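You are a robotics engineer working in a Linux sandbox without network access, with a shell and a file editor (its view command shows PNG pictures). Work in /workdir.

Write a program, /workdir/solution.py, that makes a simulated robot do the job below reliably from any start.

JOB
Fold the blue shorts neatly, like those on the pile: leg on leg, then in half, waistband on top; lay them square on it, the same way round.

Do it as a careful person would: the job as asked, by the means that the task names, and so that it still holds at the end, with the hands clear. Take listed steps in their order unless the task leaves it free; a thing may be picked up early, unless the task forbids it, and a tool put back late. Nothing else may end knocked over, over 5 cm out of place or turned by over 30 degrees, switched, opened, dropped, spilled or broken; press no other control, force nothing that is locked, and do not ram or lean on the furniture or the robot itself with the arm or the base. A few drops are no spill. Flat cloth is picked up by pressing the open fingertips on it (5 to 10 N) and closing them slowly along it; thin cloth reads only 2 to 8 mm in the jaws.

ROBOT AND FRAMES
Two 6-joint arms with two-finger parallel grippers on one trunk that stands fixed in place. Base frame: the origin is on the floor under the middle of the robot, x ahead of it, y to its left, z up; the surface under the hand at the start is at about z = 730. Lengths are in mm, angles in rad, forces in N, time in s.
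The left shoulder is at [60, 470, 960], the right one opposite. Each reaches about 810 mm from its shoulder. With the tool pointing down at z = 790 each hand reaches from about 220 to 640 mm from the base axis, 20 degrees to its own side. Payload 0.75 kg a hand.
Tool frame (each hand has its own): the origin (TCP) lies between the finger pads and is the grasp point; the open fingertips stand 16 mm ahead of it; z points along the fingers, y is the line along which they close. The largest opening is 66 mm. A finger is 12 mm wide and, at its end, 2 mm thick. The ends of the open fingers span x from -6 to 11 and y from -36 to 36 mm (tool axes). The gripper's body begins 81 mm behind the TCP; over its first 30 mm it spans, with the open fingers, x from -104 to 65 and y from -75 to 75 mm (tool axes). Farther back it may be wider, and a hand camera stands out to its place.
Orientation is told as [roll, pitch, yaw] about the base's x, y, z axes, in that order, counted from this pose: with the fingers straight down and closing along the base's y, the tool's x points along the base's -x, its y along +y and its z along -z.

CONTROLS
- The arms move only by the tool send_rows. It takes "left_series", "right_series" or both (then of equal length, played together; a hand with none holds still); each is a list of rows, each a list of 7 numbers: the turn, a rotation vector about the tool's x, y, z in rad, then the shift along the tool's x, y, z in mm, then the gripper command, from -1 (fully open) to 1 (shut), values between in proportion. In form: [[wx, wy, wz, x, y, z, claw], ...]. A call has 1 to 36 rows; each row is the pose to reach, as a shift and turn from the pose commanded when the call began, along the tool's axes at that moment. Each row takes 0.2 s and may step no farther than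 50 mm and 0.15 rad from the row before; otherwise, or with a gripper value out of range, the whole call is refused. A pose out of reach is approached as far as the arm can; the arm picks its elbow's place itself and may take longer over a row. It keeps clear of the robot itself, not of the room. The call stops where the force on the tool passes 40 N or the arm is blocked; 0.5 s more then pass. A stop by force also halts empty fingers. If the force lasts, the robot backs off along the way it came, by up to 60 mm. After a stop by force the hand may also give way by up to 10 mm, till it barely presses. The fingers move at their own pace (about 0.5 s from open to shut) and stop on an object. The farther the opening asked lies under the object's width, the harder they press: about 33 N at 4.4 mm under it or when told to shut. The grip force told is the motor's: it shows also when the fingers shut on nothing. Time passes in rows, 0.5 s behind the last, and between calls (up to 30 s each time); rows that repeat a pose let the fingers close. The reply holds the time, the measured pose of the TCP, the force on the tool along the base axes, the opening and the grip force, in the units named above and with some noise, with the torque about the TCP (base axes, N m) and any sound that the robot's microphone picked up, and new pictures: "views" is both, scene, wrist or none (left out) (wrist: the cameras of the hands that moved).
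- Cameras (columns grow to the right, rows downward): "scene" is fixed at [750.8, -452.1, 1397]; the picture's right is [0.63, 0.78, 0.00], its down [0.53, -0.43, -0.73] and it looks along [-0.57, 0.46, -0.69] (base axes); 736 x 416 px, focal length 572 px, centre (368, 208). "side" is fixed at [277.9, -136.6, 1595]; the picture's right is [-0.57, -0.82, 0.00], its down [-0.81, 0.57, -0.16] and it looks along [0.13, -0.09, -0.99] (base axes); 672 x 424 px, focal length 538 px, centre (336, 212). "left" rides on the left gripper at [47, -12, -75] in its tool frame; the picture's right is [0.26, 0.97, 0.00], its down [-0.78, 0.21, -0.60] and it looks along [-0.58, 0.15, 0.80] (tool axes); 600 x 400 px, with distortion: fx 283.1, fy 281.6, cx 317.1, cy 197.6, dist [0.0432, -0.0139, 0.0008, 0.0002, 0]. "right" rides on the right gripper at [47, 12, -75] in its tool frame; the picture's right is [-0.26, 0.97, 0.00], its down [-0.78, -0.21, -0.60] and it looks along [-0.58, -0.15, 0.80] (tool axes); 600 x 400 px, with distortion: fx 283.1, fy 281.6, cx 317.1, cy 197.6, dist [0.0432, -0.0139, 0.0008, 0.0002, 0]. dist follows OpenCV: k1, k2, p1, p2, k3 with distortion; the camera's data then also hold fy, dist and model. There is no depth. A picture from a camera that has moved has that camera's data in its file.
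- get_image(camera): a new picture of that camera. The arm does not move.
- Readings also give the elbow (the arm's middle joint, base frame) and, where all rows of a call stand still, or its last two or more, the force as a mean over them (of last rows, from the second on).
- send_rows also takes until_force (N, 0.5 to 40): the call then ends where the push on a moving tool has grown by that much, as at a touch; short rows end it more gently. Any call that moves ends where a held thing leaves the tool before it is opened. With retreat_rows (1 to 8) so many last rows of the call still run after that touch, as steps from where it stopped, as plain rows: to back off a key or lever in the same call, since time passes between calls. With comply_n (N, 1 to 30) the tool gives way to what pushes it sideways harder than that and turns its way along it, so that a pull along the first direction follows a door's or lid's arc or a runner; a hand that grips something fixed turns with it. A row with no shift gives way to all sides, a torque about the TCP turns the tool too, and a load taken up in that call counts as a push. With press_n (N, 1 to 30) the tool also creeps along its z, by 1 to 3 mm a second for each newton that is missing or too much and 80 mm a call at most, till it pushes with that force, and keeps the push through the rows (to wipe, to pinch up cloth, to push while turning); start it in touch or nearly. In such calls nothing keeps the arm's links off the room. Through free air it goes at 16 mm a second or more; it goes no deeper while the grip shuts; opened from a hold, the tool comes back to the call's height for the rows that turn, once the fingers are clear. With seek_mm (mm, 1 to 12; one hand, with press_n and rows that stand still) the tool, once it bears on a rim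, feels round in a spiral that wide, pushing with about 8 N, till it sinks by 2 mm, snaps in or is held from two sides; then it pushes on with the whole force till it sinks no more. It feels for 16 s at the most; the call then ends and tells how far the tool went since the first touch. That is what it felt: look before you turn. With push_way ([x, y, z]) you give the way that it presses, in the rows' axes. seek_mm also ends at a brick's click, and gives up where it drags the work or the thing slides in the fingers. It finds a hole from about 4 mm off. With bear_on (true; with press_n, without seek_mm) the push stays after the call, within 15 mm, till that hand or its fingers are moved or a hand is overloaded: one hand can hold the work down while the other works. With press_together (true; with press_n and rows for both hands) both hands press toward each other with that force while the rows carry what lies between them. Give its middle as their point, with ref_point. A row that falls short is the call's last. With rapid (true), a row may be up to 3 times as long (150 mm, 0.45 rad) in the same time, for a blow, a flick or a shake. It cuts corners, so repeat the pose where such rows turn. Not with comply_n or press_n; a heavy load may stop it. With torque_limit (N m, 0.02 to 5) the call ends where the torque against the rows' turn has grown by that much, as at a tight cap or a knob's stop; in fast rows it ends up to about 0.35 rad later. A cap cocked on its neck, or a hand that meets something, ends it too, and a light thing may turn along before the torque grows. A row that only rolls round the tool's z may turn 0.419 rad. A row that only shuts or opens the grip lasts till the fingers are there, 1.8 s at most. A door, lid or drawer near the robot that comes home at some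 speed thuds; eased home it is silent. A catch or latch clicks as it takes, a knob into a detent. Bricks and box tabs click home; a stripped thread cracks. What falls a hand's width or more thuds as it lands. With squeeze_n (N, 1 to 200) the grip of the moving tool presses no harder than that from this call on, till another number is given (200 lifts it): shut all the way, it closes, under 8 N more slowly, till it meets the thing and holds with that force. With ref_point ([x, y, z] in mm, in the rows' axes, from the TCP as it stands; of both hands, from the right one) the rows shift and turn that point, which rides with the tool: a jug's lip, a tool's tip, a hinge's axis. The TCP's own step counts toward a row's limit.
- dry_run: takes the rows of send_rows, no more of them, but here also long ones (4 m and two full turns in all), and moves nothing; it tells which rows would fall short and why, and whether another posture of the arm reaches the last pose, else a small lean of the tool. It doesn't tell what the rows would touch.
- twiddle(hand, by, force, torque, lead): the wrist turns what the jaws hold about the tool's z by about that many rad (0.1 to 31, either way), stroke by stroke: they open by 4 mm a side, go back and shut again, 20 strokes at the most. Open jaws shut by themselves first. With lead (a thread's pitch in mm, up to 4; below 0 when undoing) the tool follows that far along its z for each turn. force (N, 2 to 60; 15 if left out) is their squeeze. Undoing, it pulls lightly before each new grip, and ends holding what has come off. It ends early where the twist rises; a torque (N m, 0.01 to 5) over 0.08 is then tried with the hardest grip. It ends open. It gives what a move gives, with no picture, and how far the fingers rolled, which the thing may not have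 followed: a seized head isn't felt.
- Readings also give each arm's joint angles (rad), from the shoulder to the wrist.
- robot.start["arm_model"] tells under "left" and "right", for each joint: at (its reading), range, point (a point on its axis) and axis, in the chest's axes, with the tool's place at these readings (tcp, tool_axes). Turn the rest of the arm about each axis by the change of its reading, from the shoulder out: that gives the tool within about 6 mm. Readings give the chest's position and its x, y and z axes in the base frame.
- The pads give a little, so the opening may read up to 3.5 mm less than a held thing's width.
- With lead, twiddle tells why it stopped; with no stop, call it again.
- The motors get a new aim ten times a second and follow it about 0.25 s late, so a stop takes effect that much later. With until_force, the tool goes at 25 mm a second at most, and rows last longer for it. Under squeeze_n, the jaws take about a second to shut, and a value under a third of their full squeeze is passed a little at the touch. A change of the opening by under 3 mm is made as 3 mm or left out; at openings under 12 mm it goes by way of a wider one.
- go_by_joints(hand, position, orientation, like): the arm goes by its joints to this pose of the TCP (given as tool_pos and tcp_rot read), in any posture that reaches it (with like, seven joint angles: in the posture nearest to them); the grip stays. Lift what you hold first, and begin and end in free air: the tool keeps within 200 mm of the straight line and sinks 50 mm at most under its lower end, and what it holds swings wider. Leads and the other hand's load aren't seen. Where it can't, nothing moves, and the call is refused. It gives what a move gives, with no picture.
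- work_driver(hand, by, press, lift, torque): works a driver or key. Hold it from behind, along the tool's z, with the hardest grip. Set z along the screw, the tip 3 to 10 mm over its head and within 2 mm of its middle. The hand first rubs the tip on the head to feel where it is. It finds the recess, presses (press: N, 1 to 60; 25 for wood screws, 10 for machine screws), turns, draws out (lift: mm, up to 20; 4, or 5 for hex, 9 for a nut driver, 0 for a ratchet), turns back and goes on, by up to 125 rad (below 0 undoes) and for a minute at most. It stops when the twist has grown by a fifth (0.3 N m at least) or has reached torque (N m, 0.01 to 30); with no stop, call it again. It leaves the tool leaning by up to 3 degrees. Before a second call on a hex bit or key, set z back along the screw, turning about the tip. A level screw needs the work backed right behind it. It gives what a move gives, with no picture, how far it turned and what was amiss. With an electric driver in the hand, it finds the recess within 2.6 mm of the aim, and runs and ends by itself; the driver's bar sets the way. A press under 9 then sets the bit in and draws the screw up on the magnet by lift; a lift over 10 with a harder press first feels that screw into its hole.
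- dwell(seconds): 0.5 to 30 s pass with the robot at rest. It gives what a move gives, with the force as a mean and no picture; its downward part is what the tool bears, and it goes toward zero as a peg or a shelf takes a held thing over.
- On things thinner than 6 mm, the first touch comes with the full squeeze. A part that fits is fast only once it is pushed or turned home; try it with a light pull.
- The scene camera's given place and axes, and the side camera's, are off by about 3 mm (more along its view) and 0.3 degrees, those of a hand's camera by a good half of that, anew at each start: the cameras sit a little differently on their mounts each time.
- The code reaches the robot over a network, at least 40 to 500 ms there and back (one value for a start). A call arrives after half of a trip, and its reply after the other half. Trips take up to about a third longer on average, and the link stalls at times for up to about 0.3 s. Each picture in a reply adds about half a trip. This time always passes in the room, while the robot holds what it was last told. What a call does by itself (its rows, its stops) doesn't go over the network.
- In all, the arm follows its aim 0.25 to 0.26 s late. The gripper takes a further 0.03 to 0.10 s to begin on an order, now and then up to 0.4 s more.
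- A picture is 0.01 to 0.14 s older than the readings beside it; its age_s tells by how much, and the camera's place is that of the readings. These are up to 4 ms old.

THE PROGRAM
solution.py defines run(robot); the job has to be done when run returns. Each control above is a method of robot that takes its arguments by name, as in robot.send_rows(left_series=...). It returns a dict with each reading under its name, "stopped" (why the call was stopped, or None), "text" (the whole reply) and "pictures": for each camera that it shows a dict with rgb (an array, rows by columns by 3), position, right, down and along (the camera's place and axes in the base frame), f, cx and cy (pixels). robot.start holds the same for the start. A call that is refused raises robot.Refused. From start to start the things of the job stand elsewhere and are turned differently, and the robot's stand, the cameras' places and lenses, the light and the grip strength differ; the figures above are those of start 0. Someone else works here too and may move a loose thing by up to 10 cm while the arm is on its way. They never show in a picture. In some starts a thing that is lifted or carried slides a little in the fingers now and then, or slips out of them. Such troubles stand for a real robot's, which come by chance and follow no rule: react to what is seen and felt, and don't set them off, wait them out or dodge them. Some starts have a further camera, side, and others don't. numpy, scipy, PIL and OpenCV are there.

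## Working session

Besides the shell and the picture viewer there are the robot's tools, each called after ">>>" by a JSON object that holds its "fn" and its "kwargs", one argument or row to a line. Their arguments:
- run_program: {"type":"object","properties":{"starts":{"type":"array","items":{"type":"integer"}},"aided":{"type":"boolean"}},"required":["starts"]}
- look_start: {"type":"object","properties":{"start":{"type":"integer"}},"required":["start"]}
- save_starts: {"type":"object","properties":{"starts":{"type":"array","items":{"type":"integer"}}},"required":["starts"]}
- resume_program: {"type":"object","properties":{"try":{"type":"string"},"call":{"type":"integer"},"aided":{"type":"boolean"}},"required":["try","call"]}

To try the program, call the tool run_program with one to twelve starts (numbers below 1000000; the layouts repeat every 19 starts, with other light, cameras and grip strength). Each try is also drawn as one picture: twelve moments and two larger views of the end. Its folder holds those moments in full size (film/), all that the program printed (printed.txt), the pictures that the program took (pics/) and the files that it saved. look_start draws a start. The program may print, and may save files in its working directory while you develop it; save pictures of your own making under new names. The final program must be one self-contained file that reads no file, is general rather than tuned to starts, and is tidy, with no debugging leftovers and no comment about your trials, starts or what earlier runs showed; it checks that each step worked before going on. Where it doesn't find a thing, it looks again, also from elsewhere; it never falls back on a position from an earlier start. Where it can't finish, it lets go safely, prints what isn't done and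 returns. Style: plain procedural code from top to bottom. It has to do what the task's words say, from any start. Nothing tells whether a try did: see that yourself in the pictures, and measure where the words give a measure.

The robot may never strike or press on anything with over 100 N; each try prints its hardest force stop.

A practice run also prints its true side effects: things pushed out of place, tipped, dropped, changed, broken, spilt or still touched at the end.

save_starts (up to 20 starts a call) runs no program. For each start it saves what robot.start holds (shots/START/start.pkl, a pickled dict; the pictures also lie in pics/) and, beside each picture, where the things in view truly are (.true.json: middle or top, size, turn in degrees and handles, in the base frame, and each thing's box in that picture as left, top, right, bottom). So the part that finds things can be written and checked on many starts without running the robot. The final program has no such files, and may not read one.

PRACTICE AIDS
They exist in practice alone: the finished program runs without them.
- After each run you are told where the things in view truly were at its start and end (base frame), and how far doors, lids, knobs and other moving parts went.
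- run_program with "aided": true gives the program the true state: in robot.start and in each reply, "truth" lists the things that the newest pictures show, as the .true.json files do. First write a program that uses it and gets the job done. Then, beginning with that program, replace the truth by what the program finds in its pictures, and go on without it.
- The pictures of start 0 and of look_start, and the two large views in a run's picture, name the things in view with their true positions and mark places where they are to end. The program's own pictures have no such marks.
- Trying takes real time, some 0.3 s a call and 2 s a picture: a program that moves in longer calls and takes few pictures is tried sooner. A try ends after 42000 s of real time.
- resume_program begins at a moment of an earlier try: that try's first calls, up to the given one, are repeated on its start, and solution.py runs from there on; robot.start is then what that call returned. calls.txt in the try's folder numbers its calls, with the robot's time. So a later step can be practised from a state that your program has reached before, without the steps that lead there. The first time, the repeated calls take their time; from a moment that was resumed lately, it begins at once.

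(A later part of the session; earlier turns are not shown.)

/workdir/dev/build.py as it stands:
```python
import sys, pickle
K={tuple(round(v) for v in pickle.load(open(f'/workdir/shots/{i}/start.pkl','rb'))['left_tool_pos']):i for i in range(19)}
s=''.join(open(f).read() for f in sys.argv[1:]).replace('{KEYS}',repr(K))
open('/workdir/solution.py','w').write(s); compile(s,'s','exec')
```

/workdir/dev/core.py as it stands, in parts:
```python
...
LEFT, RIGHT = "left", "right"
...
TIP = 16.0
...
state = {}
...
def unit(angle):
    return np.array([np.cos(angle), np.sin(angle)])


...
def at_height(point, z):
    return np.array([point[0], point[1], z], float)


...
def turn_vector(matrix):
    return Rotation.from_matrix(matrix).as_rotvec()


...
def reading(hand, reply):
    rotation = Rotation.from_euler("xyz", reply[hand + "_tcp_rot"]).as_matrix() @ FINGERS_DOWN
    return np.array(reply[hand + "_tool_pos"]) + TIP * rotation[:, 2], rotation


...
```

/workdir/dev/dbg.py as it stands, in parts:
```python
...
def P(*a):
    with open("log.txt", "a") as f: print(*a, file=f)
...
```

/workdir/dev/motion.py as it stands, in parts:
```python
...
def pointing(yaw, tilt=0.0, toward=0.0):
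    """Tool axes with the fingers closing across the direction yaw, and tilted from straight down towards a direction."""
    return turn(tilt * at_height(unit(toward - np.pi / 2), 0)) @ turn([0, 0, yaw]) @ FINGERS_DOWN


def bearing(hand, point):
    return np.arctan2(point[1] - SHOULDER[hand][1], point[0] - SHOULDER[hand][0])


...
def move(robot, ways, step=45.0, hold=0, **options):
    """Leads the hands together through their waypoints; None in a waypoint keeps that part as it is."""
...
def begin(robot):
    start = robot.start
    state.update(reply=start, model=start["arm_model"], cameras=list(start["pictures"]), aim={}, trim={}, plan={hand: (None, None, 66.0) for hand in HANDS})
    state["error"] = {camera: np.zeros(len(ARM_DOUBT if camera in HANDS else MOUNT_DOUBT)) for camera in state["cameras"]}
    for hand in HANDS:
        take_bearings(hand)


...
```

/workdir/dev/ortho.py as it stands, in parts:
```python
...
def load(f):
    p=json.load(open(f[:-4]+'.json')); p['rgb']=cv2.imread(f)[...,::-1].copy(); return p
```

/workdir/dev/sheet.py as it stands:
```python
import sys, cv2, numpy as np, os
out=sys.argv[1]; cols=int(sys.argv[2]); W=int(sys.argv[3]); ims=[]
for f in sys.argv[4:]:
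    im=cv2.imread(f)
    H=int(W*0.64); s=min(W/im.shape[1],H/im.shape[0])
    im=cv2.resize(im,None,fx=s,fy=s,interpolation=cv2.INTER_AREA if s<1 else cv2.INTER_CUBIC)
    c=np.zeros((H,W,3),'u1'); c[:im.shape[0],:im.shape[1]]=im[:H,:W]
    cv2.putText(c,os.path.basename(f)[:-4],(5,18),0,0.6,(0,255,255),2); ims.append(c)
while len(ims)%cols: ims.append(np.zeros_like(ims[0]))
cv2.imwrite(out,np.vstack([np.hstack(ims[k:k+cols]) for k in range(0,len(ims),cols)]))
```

View /workdir/pics/s.png

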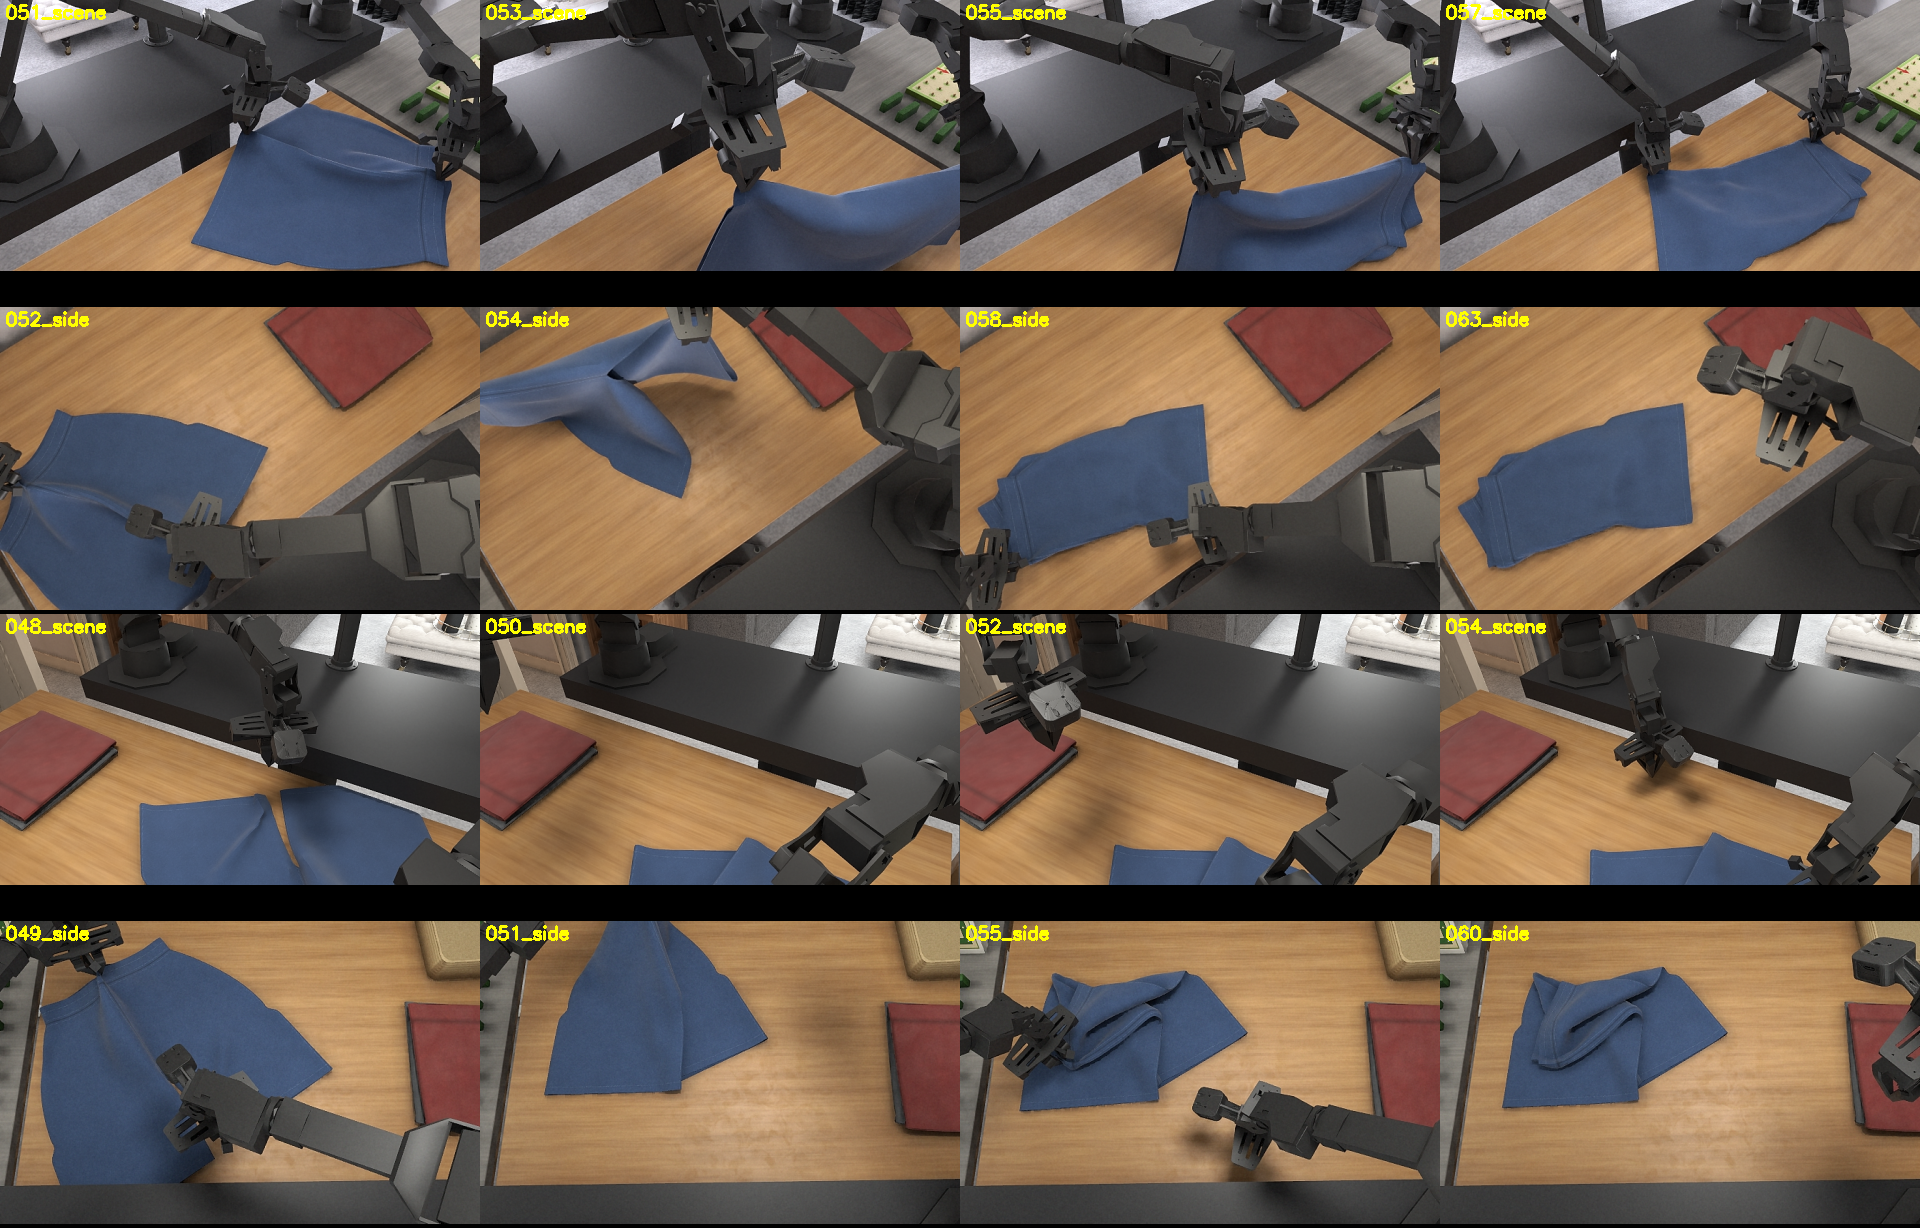

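```bash
cd /workdir && cat > dev/e7.py <<'E'


def probe(robot, poses):
    series = {}
    for hand, (tip, tool) in poses.items():
        tip0, tool0 = reading(hand, state["reply"]) if 0 else state["aim"][hand]
        step = tool0.T @ (tip - TIP * tool[:, 2] - tip0 + TIP * tool0[:, 2])
        series[hand + "_series"] = [np.r_[turn_vector(tool0.T @ tool), step, 0.0].tolist()]
    r = robot.dry_run(**series)
    return r["text"].replace("\n", " | ")


def run(robot):
    begin(robot)
    move(robot, {LEFT: [(np.array([450, 220, 900.0]), pointing(-np.pi / 2, 0.5, -np.pi / 2))], RIGHT: [(np.array([450, -220, 900.0]), pointing(0, 0.5, np.pi / 2))]}, hold=2)
    for ry in (-1, 1):
        for tl, tr in ((0, 0), (0.3, 0.3), (0.5, 0.3), (0.5, 0.5), (0.7, 0.3), (0.7, 0.5), (0.7, 0.0)):
            out = []
            for gap in (200, 170, 150, 130, 100):
                t = probe(robot, {LEFT: (np.array([475, 50, 736.0]), pointing(-np.pi / 2, tl, -np.pi / 2)), RIGHT: (np.array([475, 50 - gap, 736.0]), pointing(ry * np.pi / 2, tr, np.pi / 2))})
                out.append((gap, t[:150] if "short" in t else "ok"))
            P("pinch ry", ry, tl, tr, [o for o in out if o[1] == "ok"][-1:], [o for o in out if o[1] != "ok"][:1])
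    P(t)
    for ry in (-1, 1):
        for way in (0, 0.4, 0.75):
            for mid in ((480, 0, 1190), (420, 20, 1190), (300, -100, 960), (330, -120, 960), (520, 20, 750), (560, -20, 750)):
                res = []
                for tl, tr in ((0.5, 0.5), (0.7, 0.5), (0.7, 0.7), (0.9, 0.7), (0.9, 0.9), (1.1, 1.1)):
                    half = at_height(78 * unit(way + np.pi / 2), 0); L, R = mid + half, mid - half
                    t = probe(robot, {LEFT: (L, pointing(way - np.pi / 2, tl, bearing(LEFT, L))), RIGHT: (R, pointing(way + ry * np.pi / 2, tr, bearing(RIGHT, R)))})
                    res.append("ok" if "short" not in t else "ARM" if "other arm" in t else "BODY" if "body" in t else "far")
                P("drape ry", ry, "way", way, mid, res)
E
python dev/build.py dev/core.py dev/motion.py dev/dbg.py dev/e7.py
```

```text
(no output)
```

>>> {"fn": "run_program", "kwargs": {
  "starts": [4]
}}

```text
start 4: the program ran to its end; ended at 109 s after 287 calls; force stops 0; side effects: none; picture: runs/011_start4/film.png
truly, at the start (base frame, mm): blue shorts middle [428.0, 40.0, 733.0], its own corners (two of the hem, then the upper outer ends) [[190.0, 357.0, 736.0], [190.0, -277.0, 736.0], [670.0, -158.0, 737.0], [669.0, 235.0, 740.0]], the middle of its top edge [670.0, 40.0, 732.0], 100% lying open; folded red shorts middle [373.0, -480.0, 754.0], turned -88.0 degrees; folded grey shorts middle [366.0, -481.0, 738.0], turned -90.0 degrees
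truly, at the end (base frame, mm): blue shorts middle [428.0, 40.0, 733.0], its own corners (two of the hem, then the upper outer ends) [[190.0, 357.0, 736.0], [190.0, -277.0, 736.0], [670.0, -158.0, 737.0], [669.0, 235.0, 740.0]], the middle of its top edge [670.0, 40.0, 732.0], 100% lying open; folded red shorts middle [373.0, -480.0, 754.0], turned -88.0 degrees; folded grey shorts middle [366.0, -481.0, 738.0], turned -90.0 degrees; short hedge middle [407.0, 590.0, 746.0], turned -93.0 degrees; short hedge middle [511.0, 592.0, 746.0], turned -88.0 degrees; short hedge middle [459.0, 600.0, 746.0], turned -88.0 degrees; short hedge middle [355.0, 595.0, 746.0], turned -92.0 degrees; short hedge middle [563.0, 602.0, 746.0], turned -91.0 degrees; short hedge middle [615.0, 595.0, 746.0], turned -88.0 degrees; washing basket middle [735.0, -520.0, 767.0], turned -87.0 degrees
```

```bash
cd /workdir; cut -c1-330 runs/011_start4/log.txt
```

```text
[1] play t=3.5 real=18 | l [449 219 902] d=[-1 -1  2] tilt=29 roll=0.3 Fz=-1.6 w=66.1/0 | r [ 450 -218  896] d=[ 0  2 -4] tilt=29 roll=27.6 Fz=-0.1 w=66.1/0
pinch ry -1 0 0 [(130, 'ok')] [(100, 'right hand would fall short: row 1 (row 1: the arm would meet the other arm; short by 15.0 mm and 0.105 rad; another posture of the arm reaches the la')]
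pinch ry -1 0.3 0.3 [(100, 'ok')] []
pinch ry -1 0.5 0.3 [(100, 'ok')] []
pinch ry -1 0.5 0.5 [(100, 'ok')] []
pinch ry -1 0.7 0.3 [(100, 'ok')] []
pinch ry -1 0.7 0.5 [(100, 'ok')] []
pinch ry -1 0.7 0.0 [(100, 'ok')] []
pinch ry 1 0 0 [(130, 'ok')] [(100, 'left hand would fall short: row 1 (row 1: the arm would meet the other arm; short by 12.0 mm and 0.017 rad; another posture of the arm reaches the las')]
pinch ry 1 0.3 0.3 [(100, 'ok')] []
pinch ry 1 0.5 0.3 [(100, 'ok')] []
pinch ry 1 0.5 0.5 [(100, 'ok')] []
pinch ry 1 0.7 0.3 [(100, 'ok')] []
pinch ry 1 0.7 0.5 [(100, 'ok')] []
pinch ry 1 0.7 0.0 [(100, 'ok')] []
every row is in reach
drape ry -1 way 0 (480, 0, 1190) ['far', 'far', 'ok', 'ok', 'ok', 'ok']
drape ry -1 way 0 (420, 20, 1190) ['far', 'far', 'ok', 'ok', 'ok', 'ok']
drape ry -1 way 0 (300, -100, 960) ['ok', 'ok', 'ok', 'ok', 'far', 'far']
drape ry -1 way 0 (330, -120, 960) ['ok', 'ok', 'ok', 'ok', 'far', 'far']
drape ry -1 way 0 (520, 20, 750) ['ok', 'ok', 'ok', 'far', 'far', 'far']
drape ry -1 way 0 (560, -20, 750) ['ok', 'ok', 'ok', 'far', 'far', 'far']
drape ry -1 way 0.4 (480, 0, 1190) ['far', 'far', 'ok', 'ok', 'ok', 'ok']
drape ry -1 way 0.4 (420, 20, 1190) ['far', 'far', 'ok', 'ok', 'ok', 'ok']
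drape ry -1 way 0.4 (300, -100, 960) ['ok', 'ok', 'ok', 'ok', 'far', 'ok']
drape ry -1 way 0.4 (330, -120, 960) ['ok', 'ok', 'ok', 'ok', 'ok', 'far']
drape ry -1 way 0.4 (520, 20, 750) ['ok', 'ok', 'ok', 'far', 'far', 'far']
drape ry -1 way 0.4 (560, -20, 750) ['ok', 'ok', 'ok', 'far', 'far', 'far']
drape ry -1 way 0.75 (480, 0, 1190) ['far', 'far', 'far', 'far', 'ok', 'ok']
drape ry -1 way 0.75 (420, 20, 1190) ['far', 'far', 'ok', 'ok', 'ok', 'ok']
drape ry -1 way 0.75 (300, -100, 960) ['ok', 'ok', 'ok', 'ok', 'far', 'ok']
drape ry -1 way 0.75 (330, -120, 960) ['ok', 'ok', 'ok', 'ok', 'far', 'ok']
drape ry -1 way 0.75 (520, 20, 750) ['ok', 'far', 'far', 'far', 'far', 'far']
drape ry -1 way 0.75 (560, -20, 750) ['ok', 'ok', 'ok', 'far', 'far', 'far']
drape ry 1 way 0 (480, 0, 1190) ['far', 'far', 'ok', 'ok', 'ok', 'ok']
drape ry 1 way 0 (420, 20, 1190) ['far', 'far', 'ok', 'ok', 'ok', 'ok']
drape ry 1 way 0 (300, -100, 960) ['ok', 'ok', 'ok', 'ok', 'ok', 'far']
drape ry 1 way 0 (330, -120, 960) ['ok', 'ok', 'ok', 'ok', 'ok', 'far']
drape ry 1 way 0 (520, 20, 750) ['ok', 'ok', 'ok', 'far', 'far', 'far']
drape ry 1 way 0 (560, -20, 750) ['ok', 'ok', 'ok', 'far', 'far', 'far']
drape ry 1 way 0.4 (480, 0, 1190) ['far', 'far', 'far', 'far', 'ok', 'ok']
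drape ry 1 way 0.4 (420, 20, 1190) ['far', 'far', 'ok', 'ok', 'ok', 'ok']
drape ry 1 way 0.4 (300, -100, 960) ['ok', 'ok', 'ok', 'ok', 'ok', 'far']
drape ry 1 way 0.4 (330, -120, 960) ['ok', 'ok', 'ok', 'ok', 'ok', 'far']
drape ry 1 way 0.4 (520, 20, 750) ['ok', 'ok', 'ok', 'far', 'far', 'far']
drape ry 1 way 0.4 (560, -20, 750) ['ok', 'ok', 'ok', 'far', 'far', 'far']
drape ry 1 way 0.75 (480, 0, 1190) ['far', 'far', 'far', 'far', 'ok', 'ok']
drape ry 1 way 0.75 (420, 20, 1190) ['far', 'far', 'ok', 'ok', 'ok', 'ok']
drape ry 1 way 0.75 (300, -100, 960) ['ok', 'ok', 'ok', 'ok', 'ok', 'ok']
drape ry 1 way 0.75 (330, -120, 960) ['ok', 'ok', 'ok', 'ok', 'ok', 'ok']
drape ry 1 way 0.75 (520, 20, 750) ['ok', 'far', 'far', 'far', 'far', 'far']
drape ry 1 way 0.75 (560, -20, 750) ['ok', 'ok', 'ok', 'far', 'far', 'far']
```

```bash
cd /workdir && python - <<'E'
import json,glob,numpy as np
for k in range(19):
    T={}
    for f in glob.glob(f'shots/{k}/pics/*.true.json')+glob.glob(f'shots/{k+95 if k>4 else k+114}/pics/*.true.json'):
        for t in json.load(open(f))['things']:
            if 'hedge' not in t['name']: T[t['name']]=t
    print(k,' | '.join(f"{n[:18]} {np.array(t.get('middle',t.get('top'))).astype(int).tolist()} {np.array(t.get('size',[0])).astype(int).tolist() if 'shorts' not in n else ''} {t.get('turn',t.get('turn_deg',''))}" for n,t in sorted(T.items()) if 'grey' not in n))
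print(T)
E
```

```text
Traceback (most recent call last):
  File "<stdin>", line 7, in <module>
  File "<stdin>", line 7, in <genexpr>
TypeError: int() argument must be a string, a bytes-like object or a real number, not 'NoneType'
```

```bash
cd /workdir && python dev/sheet.py pics/s.png 5 384 $(for k in 0 1 2 3 4 5 6 7 8 9 10 11 12 13 14 15 16 17 18; do cp shots/$k/pics/000_side.png /tmp/s$k.png; echo /tmp/s$k.png; done)
```

```text
(no output)
```

View /workdir/pics/s.png

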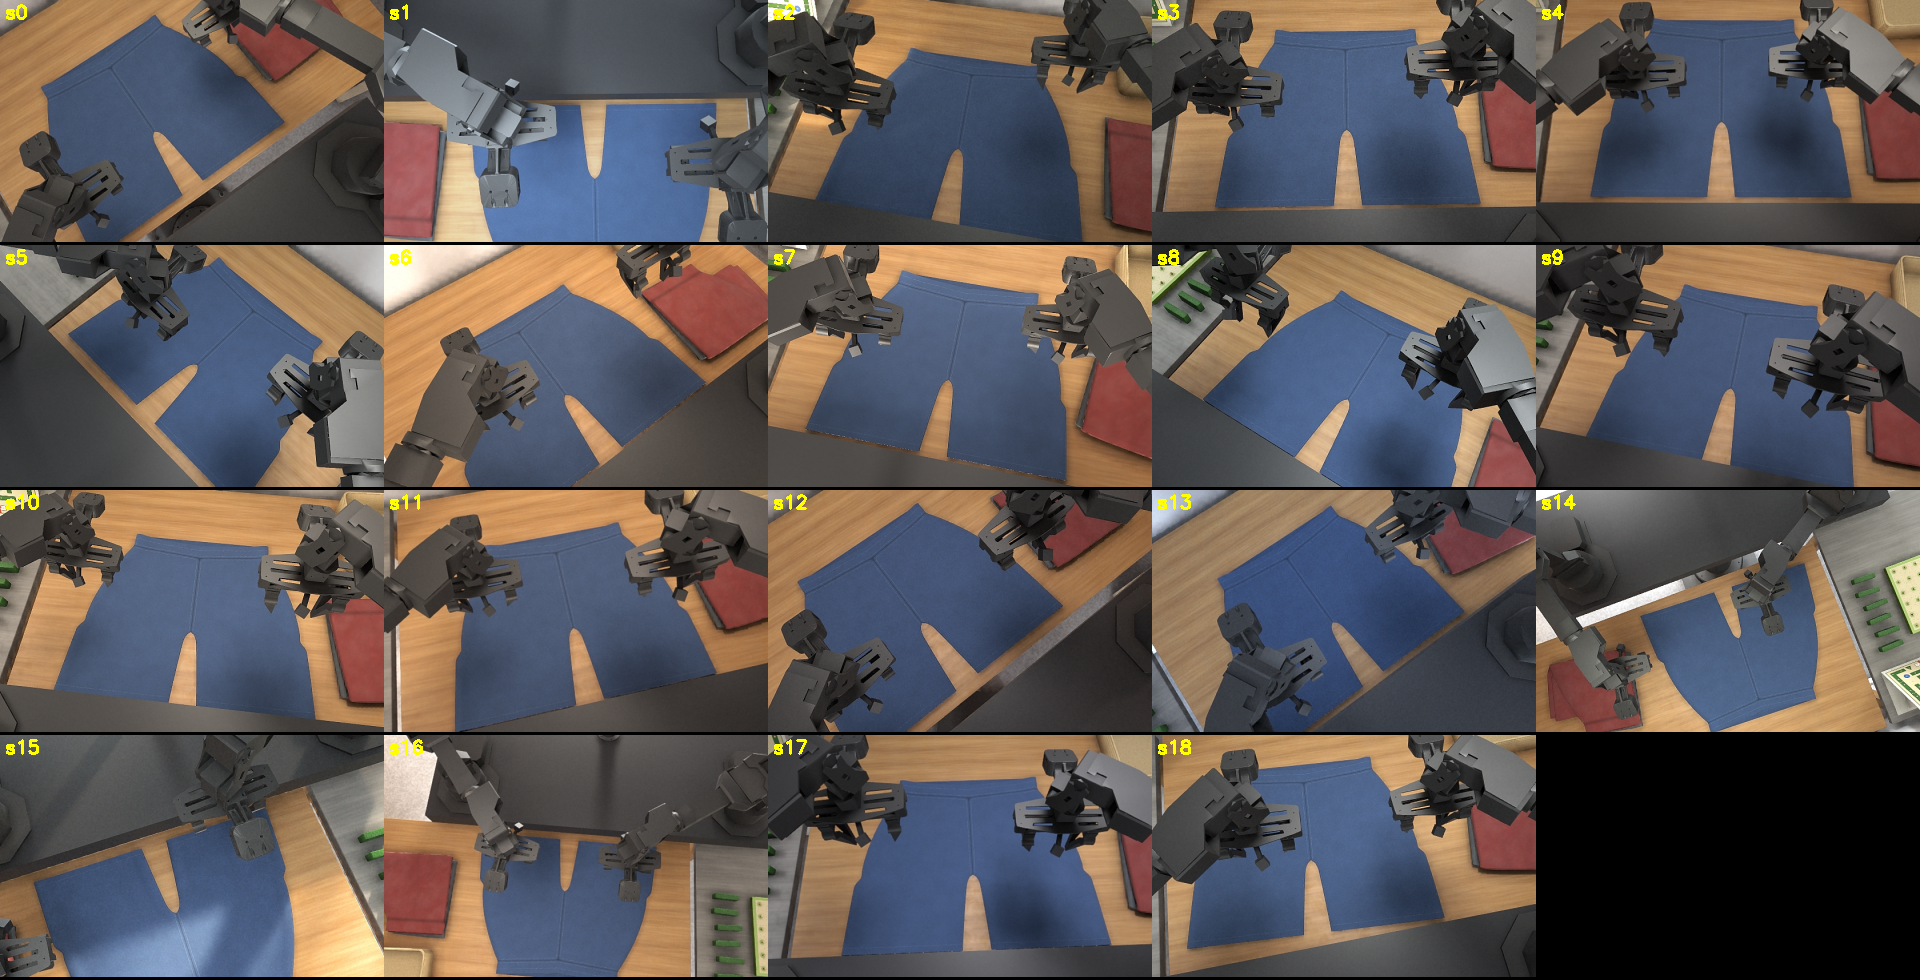

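```bash
cd /workdir && python - <<'E'
import json,glob,numpy as np
for k in range(19):
    T={}
    for f in glob.glob(f'shots/{k}/pics/*.true.json')+glob.glob(f'shots/{k+95 if k>4 else k+114}/pics/*.true.json'):
        for t in json.load(open(f))['things']:
            if 'hedge' not in t['name']: T[t['name']]=t
    print(k,' | '.join(f"{n[:14]} {[int(v) for v in (t.get('middle') or t.get('top') or [])][:2]} {t.get('size') if 'basket' in n else ''} {t.get('turn',t.get('turn_deg',''))}" for n,t in sorted(T.items()) if ('shorts' in n or 'basket' in n) and 'grey' not in n))
print([t for n,t in T.items() if 'red' in n or 'basket' in n])
E
```

```text
0 blue shorts []   | folded red sho []  
1 blue shorts []   | folded red sho []  
2 blue shorts []   | folded red sho []  
3 blue shorts []   | folded red sho []  
4 blue shorts []   | folded red sho []  
5 blue shorts []   | folded red sho []  
6 blue shorts []   | folded red sho []  
7 blue shorts []   | folded red sho []  
8 blue shorts []   | folded red sho []  
9 blue shorts []   | folded red sho []  
10 blue shorts []  
11 blue shorts []  
12 blue shorts []   | folded red sho []  
13 blue shorts []   | folded red sho []  
14 blue shorts []   | folded red sho []  
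15 blue shorts []   | folded red sho []  
16 blue shorts []   | folded red sho []  
17 blue shorts []  
18 blue shorts []   | folded red sho []  
[{'name': 'folded red shorts', 'centre': [396.0, -591.0, 754.0], 'size': [317.0, 278.0, 16.0], 'yaw': -100.0, 'tilt': 0, 'foot_top_z': [746.0, 762.0]}]
```

```bash
cd /workdir && python - <<'E'
import json,glob,numpy as np
for k in range(19):
    T={}
    for f in glob.glob(f'shots/{k}/pics/*.true.json')+glob.glob(f'shots/{k+95 if k>4 else k+114}/pics/*.true.json'):
        for t in json.load(open(f))['things']:
            if 'hedge' not in t['name']: T[t['name']]=t
    print(k,' | '.join(f"{n[:14]} {[int(v) for v in t['centre']][:2]} {t.get('size') if 'basket' in n else ''} {t.get('yaw','')}" for n,t in sorted(T.items()) if ('shorts' in n or 'basket' in n) and 'grey' not in n))
E
python dev/sheet.py pics/s.png 3 640 runs/010_start4/pics/00{2,4,5}_right.png runs/010_start0/pics/00{2,4,5}_right.png
```

```text
0 blue shorts [478, -110]   | folded red sho [492, -614]  -86.0
1 blue shorts [420, 82]   | folded red sho [361, -463]  -93.0
2 blue shorts [428, -110]   | folded red sho [383, -641]  -90.0
3 blue shorts [428, -60]   | folded red sho [404, -567]  -91.0
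4 blue shorts [428, 40]   | folded red sho [373, -480]  -88.0
5 blue shorts [446, 57]   | folded red sho [383, -555]  -91.0
6 blue shorts [428, -60]   | folded red sho [362, -573]  -90.0
7 blue shorts [428, -60]   | folded red sho [412, -569]  -100.0
8 blue shorts [428, -10]   | folded red sho [382, -509]  -86.0
9 blue shorts [428, 40]   | folded red sho [406, -462]  -87.0
10 blue shorts [428, 40]  
11 blue shorts [428, -10]  
12 blue shorts [478, -60]   | folded red sho [453, -583]  -91.0
13 blue shorts [428, -110]   | folded red sho [397, -630]  -99.0
14 blue shorts [497, -59]   | folded red sho [451, -621]  -98.0
15 blue shorts [428, -110]   | folded red sho [398, -656]  -91.0
16 blue shorts [428, -110]   | folded red sho [431, -660]  -87.0
17 blue shorts [428, 40]  
18 blue shorts [451, -1]   | folded red sho [396, -591]  -100.0
```

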